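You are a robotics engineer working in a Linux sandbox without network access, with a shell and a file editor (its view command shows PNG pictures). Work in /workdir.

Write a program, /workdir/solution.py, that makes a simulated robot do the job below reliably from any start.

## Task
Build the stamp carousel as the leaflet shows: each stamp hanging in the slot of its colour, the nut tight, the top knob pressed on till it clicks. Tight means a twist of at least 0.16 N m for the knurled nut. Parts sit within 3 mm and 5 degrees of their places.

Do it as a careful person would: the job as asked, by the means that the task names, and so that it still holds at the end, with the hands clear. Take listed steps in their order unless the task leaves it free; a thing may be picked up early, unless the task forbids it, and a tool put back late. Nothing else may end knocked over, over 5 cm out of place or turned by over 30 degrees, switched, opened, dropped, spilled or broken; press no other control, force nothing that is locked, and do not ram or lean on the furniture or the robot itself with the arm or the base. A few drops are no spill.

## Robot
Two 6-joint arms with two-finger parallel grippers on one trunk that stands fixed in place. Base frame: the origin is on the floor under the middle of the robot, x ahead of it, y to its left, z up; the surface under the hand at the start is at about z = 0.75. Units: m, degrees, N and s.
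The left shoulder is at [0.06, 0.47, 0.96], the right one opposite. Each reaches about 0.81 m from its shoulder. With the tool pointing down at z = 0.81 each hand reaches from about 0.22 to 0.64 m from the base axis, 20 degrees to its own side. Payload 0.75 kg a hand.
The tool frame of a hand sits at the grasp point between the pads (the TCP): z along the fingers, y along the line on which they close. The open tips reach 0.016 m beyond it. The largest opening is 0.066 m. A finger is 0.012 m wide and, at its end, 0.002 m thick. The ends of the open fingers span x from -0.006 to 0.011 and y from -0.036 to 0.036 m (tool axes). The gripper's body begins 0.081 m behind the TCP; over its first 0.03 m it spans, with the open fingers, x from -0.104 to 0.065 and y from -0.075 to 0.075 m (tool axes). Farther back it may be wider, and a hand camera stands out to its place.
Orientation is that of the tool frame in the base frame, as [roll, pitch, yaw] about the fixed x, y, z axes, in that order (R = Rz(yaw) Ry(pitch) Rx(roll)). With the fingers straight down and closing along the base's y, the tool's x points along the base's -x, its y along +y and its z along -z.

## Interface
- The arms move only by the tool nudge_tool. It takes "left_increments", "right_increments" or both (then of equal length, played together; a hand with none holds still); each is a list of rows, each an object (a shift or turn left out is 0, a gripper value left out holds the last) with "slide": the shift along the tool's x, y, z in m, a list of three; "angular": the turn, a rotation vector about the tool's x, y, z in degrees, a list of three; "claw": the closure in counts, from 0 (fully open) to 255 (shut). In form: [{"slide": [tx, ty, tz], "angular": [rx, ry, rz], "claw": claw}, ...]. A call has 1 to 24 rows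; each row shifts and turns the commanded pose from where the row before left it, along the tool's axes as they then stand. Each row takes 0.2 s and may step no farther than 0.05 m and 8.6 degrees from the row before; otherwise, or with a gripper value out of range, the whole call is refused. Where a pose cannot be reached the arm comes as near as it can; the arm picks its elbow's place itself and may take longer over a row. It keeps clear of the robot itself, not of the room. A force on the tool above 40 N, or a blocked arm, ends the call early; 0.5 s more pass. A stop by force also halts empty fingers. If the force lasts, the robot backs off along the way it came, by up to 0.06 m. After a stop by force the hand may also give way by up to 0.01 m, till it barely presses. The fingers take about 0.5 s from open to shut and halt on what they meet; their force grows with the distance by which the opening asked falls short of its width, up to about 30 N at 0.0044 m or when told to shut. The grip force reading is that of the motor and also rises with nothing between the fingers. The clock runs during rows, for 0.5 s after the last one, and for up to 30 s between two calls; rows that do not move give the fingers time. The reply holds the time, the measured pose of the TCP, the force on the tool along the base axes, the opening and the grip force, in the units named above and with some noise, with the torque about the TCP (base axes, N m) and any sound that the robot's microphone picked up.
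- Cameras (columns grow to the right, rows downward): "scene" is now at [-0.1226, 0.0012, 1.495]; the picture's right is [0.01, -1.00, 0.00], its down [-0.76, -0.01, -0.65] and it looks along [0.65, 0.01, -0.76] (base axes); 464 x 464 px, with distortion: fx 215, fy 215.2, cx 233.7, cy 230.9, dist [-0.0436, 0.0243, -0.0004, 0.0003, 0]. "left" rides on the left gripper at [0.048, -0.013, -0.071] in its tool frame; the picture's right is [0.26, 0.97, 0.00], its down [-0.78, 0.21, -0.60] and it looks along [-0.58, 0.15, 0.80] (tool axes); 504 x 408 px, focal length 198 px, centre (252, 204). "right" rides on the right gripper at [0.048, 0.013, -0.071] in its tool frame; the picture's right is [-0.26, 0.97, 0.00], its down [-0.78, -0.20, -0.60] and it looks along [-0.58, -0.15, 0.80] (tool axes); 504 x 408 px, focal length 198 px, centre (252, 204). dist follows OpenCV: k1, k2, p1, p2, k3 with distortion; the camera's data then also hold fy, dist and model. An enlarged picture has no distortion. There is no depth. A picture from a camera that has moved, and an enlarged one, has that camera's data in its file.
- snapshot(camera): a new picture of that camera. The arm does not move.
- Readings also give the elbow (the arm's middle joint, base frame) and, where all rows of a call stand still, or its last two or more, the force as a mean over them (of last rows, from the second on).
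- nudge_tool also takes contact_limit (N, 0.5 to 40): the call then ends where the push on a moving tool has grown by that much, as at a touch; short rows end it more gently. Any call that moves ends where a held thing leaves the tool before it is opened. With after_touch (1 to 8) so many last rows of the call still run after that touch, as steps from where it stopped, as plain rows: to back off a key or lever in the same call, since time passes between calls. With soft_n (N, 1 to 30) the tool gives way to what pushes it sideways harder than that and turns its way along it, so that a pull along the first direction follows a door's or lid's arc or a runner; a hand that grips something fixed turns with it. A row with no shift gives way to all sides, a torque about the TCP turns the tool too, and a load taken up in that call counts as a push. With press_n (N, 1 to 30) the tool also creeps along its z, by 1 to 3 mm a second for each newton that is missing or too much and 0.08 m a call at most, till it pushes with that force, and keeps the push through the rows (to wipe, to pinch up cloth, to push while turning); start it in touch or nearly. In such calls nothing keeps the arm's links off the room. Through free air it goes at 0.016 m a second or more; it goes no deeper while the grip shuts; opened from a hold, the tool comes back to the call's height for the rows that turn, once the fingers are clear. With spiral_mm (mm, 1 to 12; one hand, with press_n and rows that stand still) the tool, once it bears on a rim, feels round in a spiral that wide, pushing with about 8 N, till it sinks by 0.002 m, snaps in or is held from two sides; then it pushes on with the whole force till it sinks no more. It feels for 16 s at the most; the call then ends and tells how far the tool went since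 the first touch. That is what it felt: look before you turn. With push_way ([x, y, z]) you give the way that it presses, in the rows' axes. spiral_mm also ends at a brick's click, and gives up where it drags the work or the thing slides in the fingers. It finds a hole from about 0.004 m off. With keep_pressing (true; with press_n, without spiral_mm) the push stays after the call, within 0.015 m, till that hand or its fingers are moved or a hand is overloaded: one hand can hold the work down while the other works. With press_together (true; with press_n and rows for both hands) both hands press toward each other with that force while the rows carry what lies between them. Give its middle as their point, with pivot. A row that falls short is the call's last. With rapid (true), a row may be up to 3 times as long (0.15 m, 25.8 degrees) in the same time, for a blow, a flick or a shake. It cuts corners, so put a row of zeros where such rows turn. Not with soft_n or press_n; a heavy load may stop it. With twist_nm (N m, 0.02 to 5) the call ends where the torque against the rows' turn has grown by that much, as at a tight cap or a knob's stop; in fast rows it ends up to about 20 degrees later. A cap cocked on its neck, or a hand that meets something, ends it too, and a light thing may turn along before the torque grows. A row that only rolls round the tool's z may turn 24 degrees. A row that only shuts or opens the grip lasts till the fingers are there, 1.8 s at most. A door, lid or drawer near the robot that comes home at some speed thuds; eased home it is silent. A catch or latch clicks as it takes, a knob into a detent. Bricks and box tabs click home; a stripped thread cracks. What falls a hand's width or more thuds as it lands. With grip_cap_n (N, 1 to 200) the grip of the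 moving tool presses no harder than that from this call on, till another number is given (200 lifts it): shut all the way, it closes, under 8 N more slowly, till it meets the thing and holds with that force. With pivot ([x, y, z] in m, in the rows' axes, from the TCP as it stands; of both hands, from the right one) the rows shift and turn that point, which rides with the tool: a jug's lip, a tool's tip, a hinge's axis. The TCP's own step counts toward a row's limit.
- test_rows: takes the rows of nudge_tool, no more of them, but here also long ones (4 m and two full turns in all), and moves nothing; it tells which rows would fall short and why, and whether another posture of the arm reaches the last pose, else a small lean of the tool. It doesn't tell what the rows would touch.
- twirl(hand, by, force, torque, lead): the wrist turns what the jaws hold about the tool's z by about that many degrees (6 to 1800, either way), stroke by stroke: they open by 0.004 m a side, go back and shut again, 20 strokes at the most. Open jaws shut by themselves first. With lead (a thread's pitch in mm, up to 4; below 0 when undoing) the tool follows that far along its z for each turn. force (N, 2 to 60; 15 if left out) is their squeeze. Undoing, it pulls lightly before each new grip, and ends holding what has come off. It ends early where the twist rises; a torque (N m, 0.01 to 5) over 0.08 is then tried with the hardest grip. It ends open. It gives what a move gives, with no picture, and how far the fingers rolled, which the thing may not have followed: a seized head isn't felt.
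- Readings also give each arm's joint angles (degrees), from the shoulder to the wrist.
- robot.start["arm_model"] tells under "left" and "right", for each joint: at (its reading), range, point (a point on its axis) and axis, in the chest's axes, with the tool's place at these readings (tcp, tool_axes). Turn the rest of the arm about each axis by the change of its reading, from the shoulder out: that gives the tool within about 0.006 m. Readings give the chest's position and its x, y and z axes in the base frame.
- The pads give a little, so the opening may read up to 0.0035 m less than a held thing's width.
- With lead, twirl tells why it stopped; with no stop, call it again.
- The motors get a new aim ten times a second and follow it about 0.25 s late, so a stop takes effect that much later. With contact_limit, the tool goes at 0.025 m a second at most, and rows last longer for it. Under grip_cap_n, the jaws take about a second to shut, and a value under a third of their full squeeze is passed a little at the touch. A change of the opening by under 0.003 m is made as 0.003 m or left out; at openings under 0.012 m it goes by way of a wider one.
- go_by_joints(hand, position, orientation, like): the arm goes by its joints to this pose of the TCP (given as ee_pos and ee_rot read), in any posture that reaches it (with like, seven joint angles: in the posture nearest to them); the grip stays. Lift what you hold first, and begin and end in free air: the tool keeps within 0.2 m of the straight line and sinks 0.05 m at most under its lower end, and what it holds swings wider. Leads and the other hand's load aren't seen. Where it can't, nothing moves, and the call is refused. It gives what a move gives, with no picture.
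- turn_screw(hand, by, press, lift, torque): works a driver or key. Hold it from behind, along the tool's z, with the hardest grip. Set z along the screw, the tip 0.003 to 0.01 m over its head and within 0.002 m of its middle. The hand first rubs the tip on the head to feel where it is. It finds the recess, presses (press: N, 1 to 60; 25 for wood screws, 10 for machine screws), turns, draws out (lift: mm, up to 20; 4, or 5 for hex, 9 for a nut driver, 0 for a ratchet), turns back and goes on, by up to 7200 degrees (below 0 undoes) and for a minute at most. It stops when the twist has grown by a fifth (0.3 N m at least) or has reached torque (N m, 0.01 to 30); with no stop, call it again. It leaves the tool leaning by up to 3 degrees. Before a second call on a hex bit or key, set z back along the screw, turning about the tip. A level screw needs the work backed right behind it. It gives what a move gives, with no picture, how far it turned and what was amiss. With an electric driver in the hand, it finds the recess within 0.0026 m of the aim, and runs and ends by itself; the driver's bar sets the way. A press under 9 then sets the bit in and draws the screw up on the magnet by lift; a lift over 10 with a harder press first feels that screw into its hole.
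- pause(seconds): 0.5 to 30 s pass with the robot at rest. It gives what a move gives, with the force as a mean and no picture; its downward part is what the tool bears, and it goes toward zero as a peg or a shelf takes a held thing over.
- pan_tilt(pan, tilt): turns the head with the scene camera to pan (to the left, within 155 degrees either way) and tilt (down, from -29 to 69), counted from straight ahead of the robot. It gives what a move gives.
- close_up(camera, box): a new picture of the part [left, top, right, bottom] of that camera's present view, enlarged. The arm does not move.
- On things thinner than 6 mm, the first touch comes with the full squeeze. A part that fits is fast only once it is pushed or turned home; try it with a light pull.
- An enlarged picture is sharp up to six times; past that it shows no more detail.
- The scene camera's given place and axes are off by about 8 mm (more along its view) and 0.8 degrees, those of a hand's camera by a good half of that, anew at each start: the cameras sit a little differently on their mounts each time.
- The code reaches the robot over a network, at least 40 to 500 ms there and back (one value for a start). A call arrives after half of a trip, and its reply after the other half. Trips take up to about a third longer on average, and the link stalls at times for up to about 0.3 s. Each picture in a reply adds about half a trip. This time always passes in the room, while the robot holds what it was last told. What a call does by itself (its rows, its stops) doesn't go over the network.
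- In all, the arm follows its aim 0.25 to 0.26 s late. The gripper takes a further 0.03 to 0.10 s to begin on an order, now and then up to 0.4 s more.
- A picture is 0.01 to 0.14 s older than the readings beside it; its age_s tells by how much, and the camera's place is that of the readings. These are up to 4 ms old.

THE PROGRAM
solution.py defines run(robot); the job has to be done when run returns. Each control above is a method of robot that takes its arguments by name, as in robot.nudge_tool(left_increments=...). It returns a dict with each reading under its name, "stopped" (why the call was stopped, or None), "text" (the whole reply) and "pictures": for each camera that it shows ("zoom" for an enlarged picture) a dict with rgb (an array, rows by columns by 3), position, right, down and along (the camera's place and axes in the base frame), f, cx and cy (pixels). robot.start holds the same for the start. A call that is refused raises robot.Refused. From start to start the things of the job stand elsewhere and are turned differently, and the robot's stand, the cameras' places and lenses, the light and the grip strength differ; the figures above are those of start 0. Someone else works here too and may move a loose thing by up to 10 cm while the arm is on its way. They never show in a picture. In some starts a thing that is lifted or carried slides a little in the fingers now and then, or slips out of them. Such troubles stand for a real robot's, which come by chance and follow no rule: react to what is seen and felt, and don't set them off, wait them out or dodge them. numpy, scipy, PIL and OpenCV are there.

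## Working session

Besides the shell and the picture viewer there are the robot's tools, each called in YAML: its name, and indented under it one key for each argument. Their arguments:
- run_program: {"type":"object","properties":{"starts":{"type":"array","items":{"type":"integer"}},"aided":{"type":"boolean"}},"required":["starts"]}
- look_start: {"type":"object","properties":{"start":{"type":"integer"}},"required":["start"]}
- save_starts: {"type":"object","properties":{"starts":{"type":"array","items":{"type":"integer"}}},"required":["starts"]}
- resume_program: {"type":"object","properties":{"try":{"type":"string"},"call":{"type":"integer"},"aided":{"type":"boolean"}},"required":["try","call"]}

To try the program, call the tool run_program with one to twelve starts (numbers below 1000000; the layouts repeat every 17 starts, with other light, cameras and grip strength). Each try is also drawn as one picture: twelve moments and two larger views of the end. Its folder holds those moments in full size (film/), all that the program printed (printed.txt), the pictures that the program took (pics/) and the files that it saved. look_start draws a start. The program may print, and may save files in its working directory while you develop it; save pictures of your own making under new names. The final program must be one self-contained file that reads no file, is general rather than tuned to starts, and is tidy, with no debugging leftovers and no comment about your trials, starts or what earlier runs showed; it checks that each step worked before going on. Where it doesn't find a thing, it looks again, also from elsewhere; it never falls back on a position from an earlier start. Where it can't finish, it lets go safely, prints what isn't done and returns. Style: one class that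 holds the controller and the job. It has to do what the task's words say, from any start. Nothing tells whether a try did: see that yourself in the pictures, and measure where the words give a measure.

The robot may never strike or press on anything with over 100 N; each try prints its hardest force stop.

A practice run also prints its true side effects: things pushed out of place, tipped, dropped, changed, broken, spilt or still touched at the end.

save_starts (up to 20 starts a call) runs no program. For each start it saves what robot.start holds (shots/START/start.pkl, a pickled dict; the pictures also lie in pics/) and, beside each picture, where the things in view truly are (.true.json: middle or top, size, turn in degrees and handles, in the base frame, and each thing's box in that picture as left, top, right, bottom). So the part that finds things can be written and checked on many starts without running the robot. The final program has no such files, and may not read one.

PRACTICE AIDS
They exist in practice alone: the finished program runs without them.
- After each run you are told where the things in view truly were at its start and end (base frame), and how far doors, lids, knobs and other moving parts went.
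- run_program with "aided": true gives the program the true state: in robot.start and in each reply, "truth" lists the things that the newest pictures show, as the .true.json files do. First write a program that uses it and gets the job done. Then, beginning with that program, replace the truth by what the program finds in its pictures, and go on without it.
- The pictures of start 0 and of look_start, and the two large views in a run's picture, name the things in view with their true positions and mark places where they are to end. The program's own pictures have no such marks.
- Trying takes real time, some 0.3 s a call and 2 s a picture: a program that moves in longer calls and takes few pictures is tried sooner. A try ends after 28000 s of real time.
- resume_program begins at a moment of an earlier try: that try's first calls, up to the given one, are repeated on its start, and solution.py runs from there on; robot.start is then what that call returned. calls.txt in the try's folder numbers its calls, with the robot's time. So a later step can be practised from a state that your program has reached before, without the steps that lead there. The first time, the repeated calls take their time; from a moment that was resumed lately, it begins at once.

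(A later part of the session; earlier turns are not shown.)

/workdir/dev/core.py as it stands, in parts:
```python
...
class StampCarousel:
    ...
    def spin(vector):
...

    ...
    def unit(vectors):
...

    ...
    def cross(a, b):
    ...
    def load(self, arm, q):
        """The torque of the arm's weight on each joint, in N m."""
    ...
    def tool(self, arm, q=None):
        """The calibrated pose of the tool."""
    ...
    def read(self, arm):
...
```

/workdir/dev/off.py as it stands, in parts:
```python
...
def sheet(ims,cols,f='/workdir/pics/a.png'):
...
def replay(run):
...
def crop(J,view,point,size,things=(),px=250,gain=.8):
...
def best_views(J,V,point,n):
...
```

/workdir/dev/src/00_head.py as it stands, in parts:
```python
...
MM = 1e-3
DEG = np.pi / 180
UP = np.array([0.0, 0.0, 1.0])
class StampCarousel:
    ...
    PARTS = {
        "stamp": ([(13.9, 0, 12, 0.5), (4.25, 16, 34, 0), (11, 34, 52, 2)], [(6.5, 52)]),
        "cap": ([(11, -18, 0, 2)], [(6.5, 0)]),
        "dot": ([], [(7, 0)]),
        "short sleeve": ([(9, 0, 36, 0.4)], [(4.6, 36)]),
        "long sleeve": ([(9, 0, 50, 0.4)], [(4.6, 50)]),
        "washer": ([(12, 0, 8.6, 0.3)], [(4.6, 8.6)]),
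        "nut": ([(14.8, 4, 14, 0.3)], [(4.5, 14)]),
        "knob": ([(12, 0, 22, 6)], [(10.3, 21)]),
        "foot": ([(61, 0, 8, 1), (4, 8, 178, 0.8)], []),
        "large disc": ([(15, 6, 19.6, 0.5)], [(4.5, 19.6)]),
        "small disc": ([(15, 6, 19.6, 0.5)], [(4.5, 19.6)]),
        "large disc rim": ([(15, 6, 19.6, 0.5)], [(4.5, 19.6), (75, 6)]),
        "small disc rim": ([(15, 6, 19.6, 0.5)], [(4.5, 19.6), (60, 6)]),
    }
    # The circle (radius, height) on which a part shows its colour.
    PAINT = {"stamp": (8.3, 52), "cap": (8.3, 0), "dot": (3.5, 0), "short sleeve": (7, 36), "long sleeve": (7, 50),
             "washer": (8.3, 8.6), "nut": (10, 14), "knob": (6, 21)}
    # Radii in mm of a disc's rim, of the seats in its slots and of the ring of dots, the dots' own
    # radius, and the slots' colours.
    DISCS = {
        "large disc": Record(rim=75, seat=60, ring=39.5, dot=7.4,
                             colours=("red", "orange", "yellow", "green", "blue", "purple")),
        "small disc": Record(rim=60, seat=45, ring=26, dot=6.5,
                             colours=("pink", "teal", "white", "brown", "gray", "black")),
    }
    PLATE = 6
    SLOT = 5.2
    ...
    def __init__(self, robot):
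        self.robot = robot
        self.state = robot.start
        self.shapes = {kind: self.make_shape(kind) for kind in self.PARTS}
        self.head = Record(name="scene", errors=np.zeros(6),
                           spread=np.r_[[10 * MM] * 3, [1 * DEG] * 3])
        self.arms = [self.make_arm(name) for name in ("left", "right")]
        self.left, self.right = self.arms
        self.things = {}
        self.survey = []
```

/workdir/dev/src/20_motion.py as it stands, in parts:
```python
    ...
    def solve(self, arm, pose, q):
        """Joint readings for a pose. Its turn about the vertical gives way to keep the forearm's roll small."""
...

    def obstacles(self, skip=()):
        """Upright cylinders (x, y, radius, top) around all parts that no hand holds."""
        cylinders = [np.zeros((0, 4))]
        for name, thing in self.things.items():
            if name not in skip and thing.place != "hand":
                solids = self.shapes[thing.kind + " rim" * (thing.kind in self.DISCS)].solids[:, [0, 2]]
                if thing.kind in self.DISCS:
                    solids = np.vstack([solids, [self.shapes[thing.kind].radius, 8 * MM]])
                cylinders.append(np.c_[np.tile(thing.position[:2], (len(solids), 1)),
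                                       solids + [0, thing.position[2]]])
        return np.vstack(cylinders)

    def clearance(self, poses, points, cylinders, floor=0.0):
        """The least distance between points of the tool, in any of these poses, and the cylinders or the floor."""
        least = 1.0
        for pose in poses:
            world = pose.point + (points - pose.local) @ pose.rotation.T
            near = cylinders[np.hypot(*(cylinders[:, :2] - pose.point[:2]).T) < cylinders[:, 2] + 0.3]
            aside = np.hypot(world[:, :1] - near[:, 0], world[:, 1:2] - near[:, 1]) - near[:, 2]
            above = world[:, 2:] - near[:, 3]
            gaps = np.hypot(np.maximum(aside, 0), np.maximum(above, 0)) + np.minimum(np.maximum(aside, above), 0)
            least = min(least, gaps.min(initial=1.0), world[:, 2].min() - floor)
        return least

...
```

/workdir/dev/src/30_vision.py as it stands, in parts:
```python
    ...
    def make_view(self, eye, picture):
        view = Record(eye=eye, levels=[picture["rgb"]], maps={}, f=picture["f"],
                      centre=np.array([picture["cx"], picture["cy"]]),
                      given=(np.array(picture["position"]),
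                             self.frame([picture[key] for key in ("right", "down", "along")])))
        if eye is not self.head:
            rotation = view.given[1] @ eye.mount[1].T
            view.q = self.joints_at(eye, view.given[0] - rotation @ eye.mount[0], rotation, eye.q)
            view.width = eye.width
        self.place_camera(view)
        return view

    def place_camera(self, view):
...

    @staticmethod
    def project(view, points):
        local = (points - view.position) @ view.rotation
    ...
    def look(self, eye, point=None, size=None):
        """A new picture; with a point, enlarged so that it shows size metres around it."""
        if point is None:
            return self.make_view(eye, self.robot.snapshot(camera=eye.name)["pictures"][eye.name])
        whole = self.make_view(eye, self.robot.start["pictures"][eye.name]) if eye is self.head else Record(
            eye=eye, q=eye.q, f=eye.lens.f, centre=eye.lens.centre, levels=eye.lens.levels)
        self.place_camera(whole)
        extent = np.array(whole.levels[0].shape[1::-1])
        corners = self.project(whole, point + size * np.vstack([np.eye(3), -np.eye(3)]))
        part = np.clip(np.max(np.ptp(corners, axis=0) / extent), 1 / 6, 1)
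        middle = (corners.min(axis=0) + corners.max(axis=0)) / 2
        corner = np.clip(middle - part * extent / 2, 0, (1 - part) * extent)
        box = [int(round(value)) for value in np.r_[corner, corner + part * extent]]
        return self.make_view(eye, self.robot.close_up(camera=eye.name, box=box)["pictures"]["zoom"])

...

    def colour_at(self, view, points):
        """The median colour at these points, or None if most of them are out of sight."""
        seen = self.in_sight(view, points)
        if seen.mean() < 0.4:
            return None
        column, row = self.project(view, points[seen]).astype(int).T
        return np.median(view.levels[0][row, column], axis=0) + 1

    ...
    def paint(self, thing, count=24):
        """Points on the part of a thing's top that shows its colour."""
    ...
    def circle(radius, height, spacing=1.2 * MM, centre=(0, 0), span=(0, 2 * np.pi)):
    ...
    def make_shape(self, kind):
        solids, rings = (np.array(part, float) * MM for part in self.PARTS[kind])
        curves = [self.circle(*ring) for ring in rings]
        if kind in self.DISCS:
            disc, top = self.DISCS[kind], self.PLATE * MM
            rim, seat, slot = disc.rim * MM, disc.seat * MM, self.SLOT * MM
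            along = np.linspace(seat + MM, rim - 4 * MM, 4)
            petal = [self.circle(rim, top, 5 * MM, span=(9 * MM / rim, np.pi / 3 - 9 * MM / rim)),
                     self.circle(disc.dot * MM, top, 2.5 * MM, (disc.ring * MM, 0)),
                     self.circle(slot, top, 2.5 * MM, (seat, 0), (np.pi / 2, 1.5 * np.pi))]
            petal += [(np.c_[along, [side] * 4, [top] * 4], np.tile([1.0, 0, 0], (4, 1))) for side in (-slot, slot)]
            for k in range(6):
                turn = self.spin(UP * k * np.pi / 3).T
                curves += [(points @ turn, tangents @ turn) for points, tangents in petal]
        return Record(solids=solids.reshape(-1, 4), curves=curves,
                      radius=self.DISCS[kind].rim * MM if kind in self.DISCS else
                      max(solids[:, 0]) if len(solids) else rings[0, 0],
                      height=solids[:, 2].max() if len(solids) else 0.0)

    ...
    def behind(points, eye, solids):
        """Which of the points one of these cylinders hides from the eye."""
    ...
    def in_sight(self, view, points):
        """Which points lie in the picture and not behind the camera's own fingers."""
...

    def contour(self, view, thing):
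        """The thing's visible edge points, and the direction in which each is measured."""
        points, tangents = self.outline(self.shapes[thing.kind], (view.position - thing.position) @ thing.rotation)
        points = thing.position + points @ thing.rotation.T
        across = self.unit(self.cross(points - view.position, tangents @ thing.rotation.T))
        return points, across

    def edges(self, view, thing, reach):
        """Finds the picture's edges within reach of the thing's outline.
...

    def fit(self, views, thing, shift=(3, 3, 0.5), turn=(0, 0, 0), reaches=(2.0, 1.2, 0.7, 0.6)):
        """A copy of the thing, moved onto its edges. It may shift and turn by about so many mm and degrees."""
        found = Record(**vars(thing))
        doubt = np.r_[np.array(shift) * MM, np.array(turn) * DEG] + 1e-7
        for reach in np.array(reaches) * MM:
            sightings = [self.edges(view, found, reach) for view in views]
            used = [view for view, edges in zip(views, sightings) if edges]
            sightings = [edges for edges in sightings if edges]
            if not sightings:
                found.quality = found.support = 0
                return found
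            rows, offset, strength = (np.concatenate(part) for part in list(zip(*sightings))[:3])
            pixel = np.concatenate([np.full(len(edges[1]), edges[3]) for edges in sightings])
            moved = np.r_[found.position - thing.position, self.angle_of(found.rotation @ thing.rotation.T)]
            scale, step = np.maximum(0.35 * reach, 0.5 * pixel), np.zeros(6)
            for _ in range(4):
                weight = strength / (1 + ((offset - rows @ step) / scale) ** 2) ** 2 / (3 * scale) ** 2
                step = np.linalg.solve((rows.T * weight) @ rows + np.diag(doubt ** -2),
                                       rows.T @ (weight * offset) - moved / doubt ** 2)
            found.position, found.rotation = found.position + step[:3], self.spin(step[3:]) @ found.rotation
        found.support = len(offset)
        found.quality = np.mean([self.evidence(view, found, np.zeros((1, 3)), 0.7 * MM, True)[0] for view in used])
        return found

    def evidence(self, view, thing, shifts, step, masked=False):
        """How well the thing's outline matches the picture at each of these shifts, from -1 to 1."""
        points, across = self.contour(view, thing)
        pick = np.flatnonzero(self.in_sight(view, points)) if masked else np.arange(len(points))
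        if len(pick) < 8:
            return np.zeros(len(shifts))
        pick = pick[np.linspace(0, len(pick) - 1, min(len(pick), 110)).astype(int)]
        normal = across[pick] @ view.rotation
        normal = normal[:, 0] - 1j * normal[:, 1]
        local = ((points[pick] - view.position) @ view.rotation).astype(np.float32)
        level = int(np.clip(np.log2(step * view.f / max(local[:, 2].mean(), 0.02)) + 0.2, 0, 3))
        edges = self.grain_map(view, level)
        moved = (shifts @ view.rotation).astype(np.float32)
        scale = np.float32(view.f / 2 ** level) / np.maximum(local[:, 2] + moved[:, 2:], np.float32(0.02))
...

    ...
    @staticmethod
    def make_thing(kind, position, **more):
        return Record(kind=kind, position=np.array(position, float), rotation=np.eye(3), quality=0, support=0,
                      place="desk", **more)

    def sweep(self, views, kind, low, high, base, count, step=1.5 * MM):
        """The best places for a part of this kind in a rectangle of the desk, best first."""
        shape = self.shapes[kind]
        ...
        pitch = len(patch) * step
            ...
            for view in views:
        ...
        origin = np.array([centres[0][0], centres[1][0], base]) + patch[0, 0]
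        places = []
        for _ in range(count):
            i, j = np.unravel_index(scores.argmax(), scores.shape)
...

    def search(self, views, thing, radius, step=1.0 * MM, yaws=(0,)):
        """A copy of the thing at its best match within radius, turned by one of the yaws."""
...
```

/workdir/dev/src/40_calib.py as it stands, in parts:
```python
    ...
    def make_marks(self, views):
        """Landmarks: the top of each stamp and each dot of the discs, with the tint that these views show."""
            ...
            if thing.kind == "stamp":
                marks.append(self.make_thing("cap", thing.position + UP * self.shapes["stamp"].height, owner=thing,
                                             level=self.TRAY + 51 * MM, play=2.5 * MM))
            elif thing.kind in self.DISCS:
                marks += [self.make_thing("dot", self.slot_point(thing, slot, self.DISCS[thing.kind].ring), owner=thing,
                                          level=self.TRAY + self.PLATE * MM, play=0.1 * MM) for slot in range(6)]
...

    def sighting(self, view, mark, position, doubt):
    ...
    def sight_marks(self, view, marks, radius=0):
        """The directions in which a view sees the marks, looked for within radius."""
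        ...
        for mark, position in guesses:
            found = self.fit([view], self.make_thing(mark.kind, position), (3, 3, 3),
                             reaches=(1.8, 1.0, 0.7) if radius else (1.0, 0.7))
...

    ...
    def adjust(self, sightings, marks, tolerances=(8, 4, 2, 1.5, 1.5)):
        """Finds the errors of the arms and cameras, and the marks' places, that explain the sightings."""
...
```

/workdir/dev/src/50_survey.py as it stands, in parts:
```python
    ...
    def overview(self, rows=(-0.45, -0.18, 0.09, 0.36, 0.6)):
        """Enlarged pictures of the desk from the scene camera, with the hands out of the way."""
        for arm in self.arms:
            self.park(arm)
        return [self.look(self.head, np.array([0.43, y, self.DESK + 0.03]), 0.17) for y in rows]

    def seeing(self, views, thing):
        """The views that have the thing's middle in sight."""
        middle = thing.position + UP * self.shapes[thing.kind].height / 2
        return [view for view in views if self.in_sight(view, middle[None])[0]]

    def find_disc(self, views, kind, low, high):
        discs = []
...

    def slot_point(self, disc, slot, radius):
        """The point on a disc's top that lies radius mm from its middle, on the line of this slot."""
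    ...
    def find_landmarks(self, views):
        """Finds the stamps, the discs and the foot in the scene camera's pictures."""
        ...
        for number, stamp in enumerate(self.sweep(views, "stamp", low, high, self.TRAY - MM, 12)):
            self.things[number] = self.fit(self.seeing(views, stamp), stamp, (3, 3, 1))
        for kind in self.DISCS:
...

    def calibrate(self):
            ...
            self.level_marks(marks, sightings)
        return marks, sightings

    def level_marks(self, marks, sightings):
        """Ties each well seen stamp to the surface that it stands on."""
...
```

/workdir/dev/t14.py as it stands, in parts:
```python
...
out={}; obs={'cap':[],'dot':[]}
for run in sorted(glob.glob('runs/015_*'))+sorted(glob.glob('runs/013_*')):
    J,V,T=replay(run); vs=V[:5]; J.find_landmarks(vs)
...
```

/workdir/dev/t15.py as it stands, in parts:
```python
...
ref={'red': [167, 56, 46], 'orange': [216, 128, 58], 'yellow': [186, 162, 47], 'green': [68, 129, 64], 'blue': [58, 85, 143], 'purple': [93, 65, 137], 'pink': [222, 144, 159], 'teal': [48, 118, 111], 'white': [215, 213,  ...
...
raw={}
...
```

View /workdir/pics/a.png

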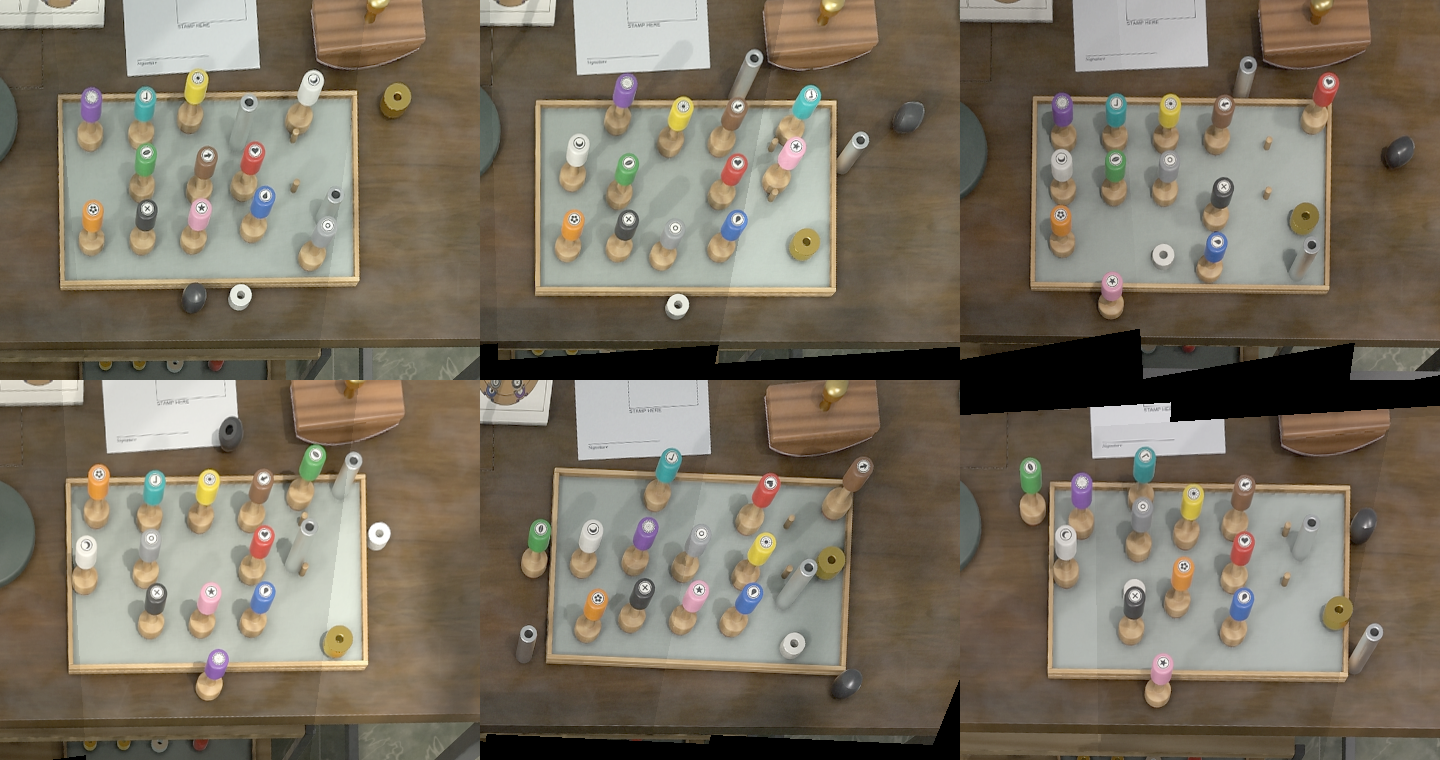

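```bash
cd /workdir; cat > dev/t17.py <<'EOF'
from dims import *
D=pickle.load(open('dev/cal3.pkl','rb'))
ims=[]
K={20:(.6664-298*.0011,.0905-194*.0011),22:(.622-118*.0011,.0024-427*.0011),26:(.674-54*.0011,.0708-231*.0011),29:(.7231-146*.0011,.1326-403*.0011)}
for s,p in K.items():
    J,V,T,marks,S=D[s]; m=np.r_[p,.76]; W=best_views(J,V,m,12); ims+=[crop(J,v,m,.026,px=200,gain=.55) for v in W[::2]]
sheet(ims,6)
EOF
time python3 dev/t17.py
```

```text
real	0m0.935s
user	0m0.951s
sys	0m0.152s
```

View /workdir/pics/a.png

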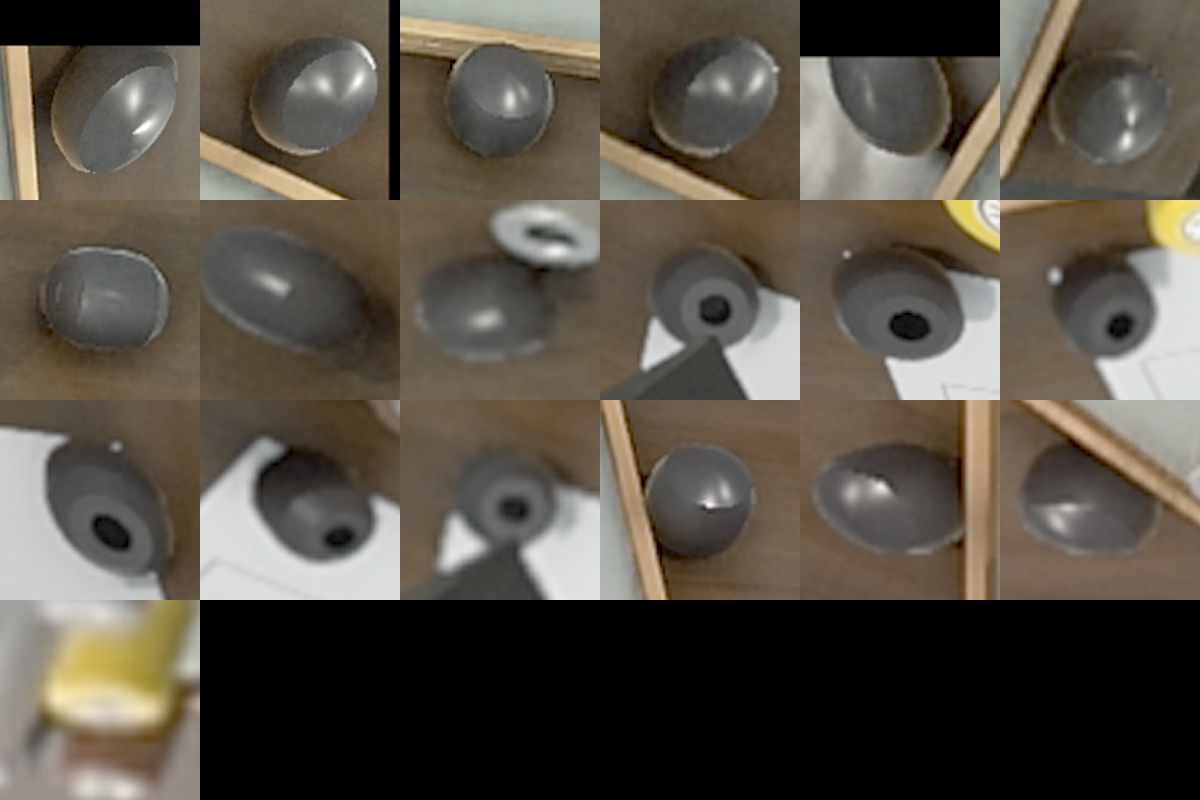

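```bash
cd /workdir; cat > dev/t15b.py <<'EOF'
exec(open('dev/t15.py').read().split("var={")[0])
R=np.log(np.array(list(ref.values()))+6.); O=[]
for s in raw:
    L0=np.array([np.percentile(np.log(r[:,0]+6)-np.log(r[:,2]+6),25,axis=0) for r in raw[s]]); L=L0-L0.mean(0)+R.mean(0); d=L[:,None]-R; i,j=lsa((d**2).sum(2)); O.append(L0[np.argsort(j)])
print(dict(zip(names,np.round(np.exp(np.mean(O,0))*100).astype(int).tolist()))); print(np.std(O,0).max(1))
EOF
python3 dev/t15b.py
```

```text
{'red': [70, 25, 23], 'orange': [91, 55, 28], 'yellow': [93, 81, 26], 'green': [29, 53, 31], 'blue': [24, 36, 69], 'purple': [45, 32, 62], 'pink': [88, 58, 71], 'teal': [23, 56, 58], 'white': [92, 92, 92], 'brown': [42, 30, 24], 'gray': [53, 55, 57], 'black': [22, 22, 23]}
[0.1  0.13 0.1  0.06 0.04 0.05 0.05 0.07 0.02 0.05 0.05 0.04]
```

```bash
cd /workdir; python3 - <<'EOF'
p='dev/src/00_head.py'; s=open(p).read()
s=s.replace('''        "knob": ([(12, 0, 22, 6)], [(10.3, 21)]),''','''        "knob": ([(10.4, 0, 21.5, 0.4), (11.9, 1, 20.5, 9)], []),''')
s=s.replace('''    # Radii in mm of a disc's rim''','''    # Colours in per cent of the white of a stamp's label.
    COLOURS = {
        "red": (70, 25, 23), "orange": (91, 55, 28), "yellow": (93, 81, 26), "green": (29, 53, 31),
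        "blue": (24, 36, 69), "purple": (45, 32, 62), "pink": (88, 58, 71), "teal": (23, 56, 58),
        "white": (92, 92, 92), "brown": (42, 30, 24), "gray": (53, 55, 57), "black": (22, 22, 23),
        "short sleeve": (65, 66, 70), "long sleeve": (65, 66, 70), "washer": (100, 100, 100),
        "nut": (58, 46, 20), "knob": (22, 22, 24),
    }
    # The width at which a part is held and how far the fingertips go below its top, in mm.
    GRIPS = {"stamp": (22, 14), "short sleeve": (18, 16), "long sleeve": (18, 18), "washer": (24, 7),
             "nut": (29.5, 9.5), "knob": (24, 17), "large disc": (30, 11.5), "small disc": (30, 11.5)}
    STACK = ("short sleeve", "large disc", "long sleeve", "small disc", "washer", "nut", "knob")
    # Radii in mm of a disc's rim''')
s=s.replace('''radius, and the slots' colours.''','''radius, and the slots' colours, anticlockwise from above.''')
s=s.replace('''        self.state = robot.start
''','''        self.state = robot.start
        self.things = {}
''').replace('''        self.things = {}
        self.survey = []
''','''        self.survey = []
''')
open(p,'w').write(s)

p='dev/src/20_motion.py'; s=open(p).read()
s=s.replace('''        for arm in self.arms:
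            self.read(arm)
        return self.state
''','''        for arm in self.arms:
            self.read(arm)
            if arm.held:
                position, rotation = self.tool(arm)
                arm.held.thing.position = position + rotation @ arm.held.point
                arm.held.thing.rotation = rotation @ arm.held.rotation
        return self.state
''')
a=s.index('    def obstacles('); b=s.index('    def clearance(')
s=s[:a]+'''    def obstacles(self, skip=()):
        """Upright cylinders (x, y, radius, top) around all parts that no hand holds."""
        cylinders = [np.zeros(4)]
        for name, thing in self.things.items():
            if name not in skip and thing.place != "hand":
                axis = thing.rotation[:, 2]
                lean = np.hypot(*axis[:2])
                for radius, bottom, top, _ in self.shapes[thing.kind].bulk:
                    middle, half = thing.position + axis * (bottom + top) / 2, (top - bottom) / 2
                    cylinders.append([*middle[:2], radius + half * lean, middle[2] + half * abs(axis[2]) + radius * lean])
        return np.array(cylinders)

'''+s[b:]
open(p,'w').write(s)

p='dev/src/30_vision.py'; s=open(p).read()
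s=s.replace('''        view = Record(eye=eye, levels=[picture["rgb"]], maps={}, f=picture["f"],''','''        view = Record(eye=eye, rgb=picture["rgb"], maps={}, f=picture["f"],
                      things=[Record(**vars(thing)) for thing in self.things.values()],''')
s=s.replace('levels=eye.lens.levels','rgb=eye.lens.rgb').replace('.levels[0]','.rgb')
s=s.replace('''        curves = [self.circle(*ring) for ring in rings]
''','''        bulk = solids = solids.reshape(-1, 4)
        curves = [self.circle(*ring) for ring in rings]
''').replace('''            for k in range(6):
                turn =''','''            bulk = np.vstack([solids, [rim, 0, top, 0]])
            for k in range(6):
                turn =''')
a=s.index('        return Record(solids=solids.reshape'); b=s.index('    @staticmethod\n    def behind')
s=s[:a]+'''        return Record(solids=solids, bulk=bulk, curves=curves, radius=max([*bulk[:, 0], *(ring[0] for ring in rings)]),
                      height=solids[:, 2].max(initial=0))

'''+s[b:]
s=s.replace('''    def contour(self, view, thing):''','''    def visible(self, view, thing, points):
        """Which points of the thing are in sight and behind no other part."""
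        seen = self.in_sight(view, points)
        ray = self.middle(thing) - view.position
        for other in view.things:
            shape, lever = self.shapes[other.kind], self.middle(other) - view.position
            aside = np.linalg.norm(self.cross(lever, self.unit(ray)))
            reach = sum(np.hypot(each.radius, each.height / 2) for each in (shape, self.shapes[thing.kind]))
            if other.name != thing.name and other.place != "lost" and aside < reach:
                seen &= ~self.behind((points - other.position) @ other.rotation,
                                     (view.position - other.position) @ other.rotation, shape.bulk)
        return seen

    def middle(self, thing):
        return thing.position + thing.rotation[:, 2] * self.shapes[thing.kind].height / 2

    def contour(self, view, thing):''')
s=s.replace('''        seen = self.in_sight(view, points)
        if seen.sum() < 8:''','''        seen = self.visible(view, thing, points)
        if seen.sum() < 8:''').replace("np.flatnonzero(self.in_sight(view, points)) if masked","np.flatnonzero(self.visible(view, thing, points)) if masked")
s=s.replace('''reaches=(2.0, 1.2, 0.7, 0.6)):
        """A copy of the thing, moved onto its edges. It may shift and turn by about so many mm and degrees."""
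        found = Record(**vars(thing))
        doubt = np.r_[np.array(shift) * MM, np.array(turn) * DEG] + 1e-7
''','''reaches=(2.0, 1.2, 0.7, 0.6), axes=np.eye(3)):
        """A copy of the thing, moved onto its edges. It may shift and turn by about so many mm and degrees."""
        found = Record(**vars(thing))
        both = np.kron(np.eye(2), axes)
        prior = both / (np.r_[np.array(shift) * MM, np.array(turn) * DEG] + 1e-6) ** 2 @ both.T
''').replace('''                step = np.linalg.solve((rows.T * weight) @ rows + np.diag(doubt ** -2),
                                       rows.T @ (weight * offset) - moved / doubt ** 2)''','''                step = np.linalg.solve((rows.T * weight) @ rows + prior, rows.T @ (weight * offset) - prior @ moved)''')
s=s.replace('''    def make_thing(kind, position, **more):
        return Record(kind=kind,''','''    def make_thing(kind, position, name=None, **more):
        return Record(kind=kind, name=name or kind,''')
s=s.replace('''    def sweep(self, views, kind, low, high, base, count, step=1.5 * MM):
        """The best places for a part of this kind in a rectangle of the desk, best first."""''','''    def sweep(self, views, kind, low, high, base, count, step=1.5 * MM, taken=()):
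        """The best places for a part of this kind in a rectangle of the desk, away from the taken things."""''')
s=s.replace('''        places = []
        for _ in range(count):''','''        for other in taken:
            i, j = (self.middle(other) - origin)[:2] / step
            cv2.circle(scores, (int(j), int(i)), int((self.shapes[other.kind].radius + shape.radius / 2) / step), 0, -1)
        places = []
        for _ in range(count):''')
open(p,'w').write(s)

p='dev/src/40_calib.py'; s=open(p).read()
s=s.replace('''self.shapes["stamp"].height, owner=thing,''','''self.shapes["stamp"].height, thing.name,''').replace('''self.DISCS[thing.kind].ring), owner=thing,''','''self.DISCS[thing.kind].ring), thing.name,''')
s=s.replace("self.make_thing(mark.kind, position)","self.make_thing(mark.kind, position, mark.name)")
open(p,'w').write(s)

p='dev/src/50_survey.py'; s=open(p).read()
a=s.index('    def seeing('); b=s.index('    def find_disc(')
s=s[:a]+'''    def seeing(self, views, thing, count=8):
        """The sharpest of the views that have the thing's middle in sight."""
        middle = self.middle(thing)
        return sorted((view for view in views if self.in_sight(view, middle[None])[0]),
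                      key=lambda view: np.linalg.norm(middle - view.position) / view.f)[:count]

'''+s[b:]
s=s.replace('''            self.things[number] = self.fit(self.seeing(views, stamp), stamp, (3, 3, 1))''','''            stamp.name = f"stamp {number}"
            self.things[stamp.name] = self.fit(self.seeing(views, stamp), stamp, (3, 3, 1))''')
s=s.replace('''        return marks, sightings
''','''        self.name_parts(marks, sightings)
''')
s+='''
    def shade(self, views, thing):
        """The logarithm of a thing's colour against white, from the views with the least glare on it."""
        shades = []
        for view in views:
            colour = self.colour_at(view, self.paint(thing)[self.visible(view, thing, self.paint(thing))])
            if colour is not None and thing.kind == "stamp":
                label = np.vstack([self.circle(radius * MM, 52 * MM)[0] for radius in (2, 3, 4, 6)])
                white = self.colour_at(view, thing.position + label @ thing.rotation.T, 85)
                shades += [np.log((colour + 5) / (white + 5))] if white is not None else []
            elif colour is not None:
                shades.append(np.log(colour + 5) - view.eye.white)
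        return np.percentile(shades, 25, axis=0) if shades else np.full(3, np.nan)

    def unlike(self, shades, names):
        """How far shades are from the colours of these names; a change of brightness counts less than one of hue."""
        gap = shades - np.log(np.array([self.COLOURS[name] for name in names]) / 100)
        return np.nan_to_num(np.linalg.norm(gap - 0.5 * gap.mean(axis=-1, keepdims=True), axis=-1), nan=0.6)

    def name_slots(self, views, disc):
        """Turns the disc by whole slots, so that its first slot is that of its first colour."""
        model = self.DISCS[disc.kind]
        shades = np.array([self.shade(views, self.make_thing("dot", self.slot_point(disc, slot, model.ring), disc.name))
                           for slot in range(6)])
        costs = [np.minimum(self.unlike(np.roll(shades, -first, axis=0), model.colours), 0.7).sum() for first in range(6)]
        disc.rotation = disc.rotation @ self.spin(UP * np.argmin(costs) * np.pi / 3)

    def name_parts(self, marks, sightings):
        """Gives the stamps their colours, each camera its white, and all landmarks their calibrated places."""
        caps, stamps = [mark for mark in marks if mark.kind == "cap"], []
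        for cap in caps:
            stamps.append(self.things.pop(cap.name))
            stamps[-1].position = cap.position - UP * self.shapes["stamp"].height
        for view in self.survey:
            view.things = stamps
        colours = [colour for model in self.DISCS.values() for colour in model.colours]
        shades = np.array([self.shade(self.seeing(self.survey, stamp, 20), stamp) for stamp in stamps])
        for row, column in zip(*linear_sum_assignment(self.unlike(shades[:, None], colours) ** 2)):
            caps[row].name = stamps[row].name = colours[column]
            self.things[colours[column]] = stamps[row]
        average = np.log(np.array([self.COLOURS[colour] for colour in colours]) / 100).mean(axis=0)
        for eye in self.arms + [self.head]:
            seen = [[self.colour_at(sighting.view, self.paint(mark)) for sighting in sightings
                     if sighting.mark is mark and sighting.view.eye is eye] for mark in marks]
            seen = [[colour for colour in some if colour is not None] for some in seen]
            most = sorted(seen, key=len)[-12:] if eye is not self.head else seen[:12]
            eye.white = np.mean([np.log(np.percentile(some, 25, axis=0) + 5) for some in most if some], axis=0) - average
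        for name in (*self.DISCS, "foot"):
            thing = self.things[name]
            if name in self.DISCS:
                thing.position[:2] = np.mean([mark.position[:2] for mark in marks if mark.name == name], axis=0)
            else:
                thing = self.search(self.seeing([view for view in self.survey if view.eye is self.head], thing), thing, 0.04)
            thing.position[2] = self.TRAY if name in self.DISCS else self.DESK
            views = self.seeing(self.survey, thing)
            self.things[name] = self.fit(views, thing, (2, 2, 0.2), (0, 0, 3 * (name in self.DISCS)))
            if name in self.DISCS:
                self.name_slots(views, self.things[name])

    def candidates(self, views, name, low, high):
        """Where in a rectangle of the desk the views show this part, the likeliest place first."""
        kind = name if name in self.PARTS else "stamp"
        others = [thing for thing in self.things.values() if thing.name != name and thing.place != "lost"]
        places = []
        for base in (self.TRAY, self.DESK):
            for place in self.sweep(views, kind, low, high, base, 4, 2 * MM, others):
                place.name = name
                near = self.seeing(views, place)
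                place = self.fit(near, place, (2, 2, 0.3))
                place.merit = place.quality - 0.3 * self.unlike(self.shade(near, place), [name])[0]
                places.append(place)
        return sorted(places, key=lambda place: -place.merit)

    def find_small_parts(self):
        """Looks for the sleeves, the washer, the nut and the knob around the stamps."""
        stamps = np.array([thing.position[:2] for thing in self.things.values() if thing.kind == "stamp"])
        views = [view for view in self.survey if view.eye is self.head]
        views += [view for view in self.survey if view.eye is self.right][::4]
        for name in ("long sleeve", "short sleeve", "washer", "nut", "knob"):
            best = self.candidates(views, name, stamps.min(axis=0) - [0.12, 0.24], stamps.max(axis=0) + 0.1)[0]
            if best.merit > 0.35:
                self.things[name] = best
'''
open(p,'w').write(s)
p='dev/src/30_vision.py'; s=open(p).read()
s=s.replace('''    def colour_at(self, view, points):
        """The median colour at these points, or None if most of them are out of sight."""
        seen = self.in_sight(view, points)
        if seen.mean() < 0.4:
            return None
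        column, row = self.project(view, points[seen]).astype(int).T
        return np.median(view.rgb[row, column], axis=0) + 1''','''    def colour_at(self, view, points, percentile=50):
        """The colour at these points, or None if too few of them are in sight."""
        seen = self.in_sight(view, points)
        if seen.sum() < 10:
            return None
        column, row = self.project(view, points[seen]).astype(int).T
        return np.percentile(view.rgb[row, column], percentile, axis=0) + 1''')
open(p,'w').write(s)
EOF
sed -i 's/\.levels\[0\]/.rgb/g' dev/off.py dev/dims.py
cat > dev/t18.py <<'EOF'
from off import *
out={}
for run in sorted(glob.glob('runs/015_*'))+sorted(glob.glob('runs/013_*')):
    J,V,T=replay(run); vs=V[:5]; J.find_landmarks(vs); J.survey=V
    marks=J.make_marks(vs); S=[J.sighting(m.view,m,m.position,MM) for m in marks]
    for a in J.arms:
        for k,v in enumerate([v for v in V if v.eye is a and not v.zoom]):
            J.place_camera(v); S+=J.sight_marks(v,marks,.04 if k else .08); J.adjust(S,marks,(8,3))
    for _ in range(3):
        for v in V: J.place_camera(v)
        S=[f for v in V for f in J.sight_marks(v,marks)]; J.adjust(S,marks); J.level_marks(marks,S)
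    for v in V: J.place_camera(v)
    J.name_parts(marks,S); t0=time.time(); J.find_small_parts()
    print(run[-2:],round(time.time()-t0),[np.exp(e.white).astype(int) for e in J.arms+[J.head]],*['%s %.2f'%(k[:7],getattr(t,'merit',t.quality)) for k,t in J.things.items() if t.kind!='stamp'])
    for v in V: v.maps={}
    out[int(run[-2:])]=(J,V,T,marks,S)
pickle.dump(out,open('dev/cal3.pkl','wb'))
ims=[]
for s,(J,V,T,marks,S) in out.items():
    r=[]
    for d,m in J.DISCS.items():
        for k,c in enumerate(m.colours):
            p=J.slot_point(J.things[d],k,m.ring); q=J.things[c].position+UP*.052
            r.append(np.vstack([crop(J,best_views(J,V[5:],x,1)[0],x,.011,px=24) for x in (p,q)]))
    ims.append(np.hstack(r))
sheet(ims,4)
EOF
export OMP_NUM_THREADS=1 OPENBLAS_NUM_THREADS=1; time python3 dev/t18.py
```

```text
18 9 [array([148, 162, 159]), array([188, 180, 185]), array([267, 277, 279])] large d 0.91 small d 0.10 foot 0.61 long sl 0.73 short s 0.50 washer 0.80 nut 0.75 knob 0.74
20 10 [array([202, 194, 174]), array([195, 194, 179]), array([227, 233, 211])] large d 0.90 small d 0.89 foot 0.60 long sl 0.68 short s 0.73 washer 0.90 nut 0.79
22 9 [array([159, 149, 131]), array([194, 194, 180]), array([234, 237, 213])] large d 0.90 small d 0.86 foot 0.64 long sl 0.78 short s 0.77 washer 0.98 nut 0.82
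23 11 [array([165, 155, 146]), array([200, 201, 194]), array([242, 240, 220])] large d 0.89 small d 0.86 foot 0.61 long sl 0.68 short s 0.72 washer 0.90 nut 0.74 knob 0.63
24 9 [array([143, 135, 118]), array([174, 169, 159]), array([188, 182, 165])] large d 0.91 small d 0.88 foot 0.58 long sl 0.80 short s 0.80 washer 0.91 nut 0.83
26 9 [array([180, 175, 158]), array([200, 198, 190]), array([273, 265, 236])] large d 0.90 small d 0.90 foot 0.65 long sl 0.68 short s 0.67 washer 0.87 nut 0.75
28 8 [array([151, 148, 142]), array([150, 155, 151]), array([199, 201, 190])] large d 0.92 small d 0.89 foot 0.58 long sl 0.74 short s 0.79 washer 0.85 nut 0.78 knob 0.71
29 10 [array([171, 162, 152]), array([201, 185, 174]), array([218, 209, 198])] large d 0.91 small d 0.89 foot 0.62 long sl 0.86 short s 0.68 washer 0.85 nut 0.83 knob 0.56
17 11 [array([150, 152, 148]), array([188, 199, 202]), array([165, 181, 187])] large d 0.89 small d 0.86 foot 0.66 long sl 0.66 short s 0.66 washer 0.85 nut 0.36 knob 0.72
19 9 [array([146, 154, 147]), array([186, 175, 163]), array([212, 212, 198])] large d 0.89 small d 0.88 foot 0.63 long sl 0.74 short s 0.69 washer 0.84 nut 0.69 knob 0.37
real	3m10.130s
user	3m6.575s
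sys	0m2.799s
```

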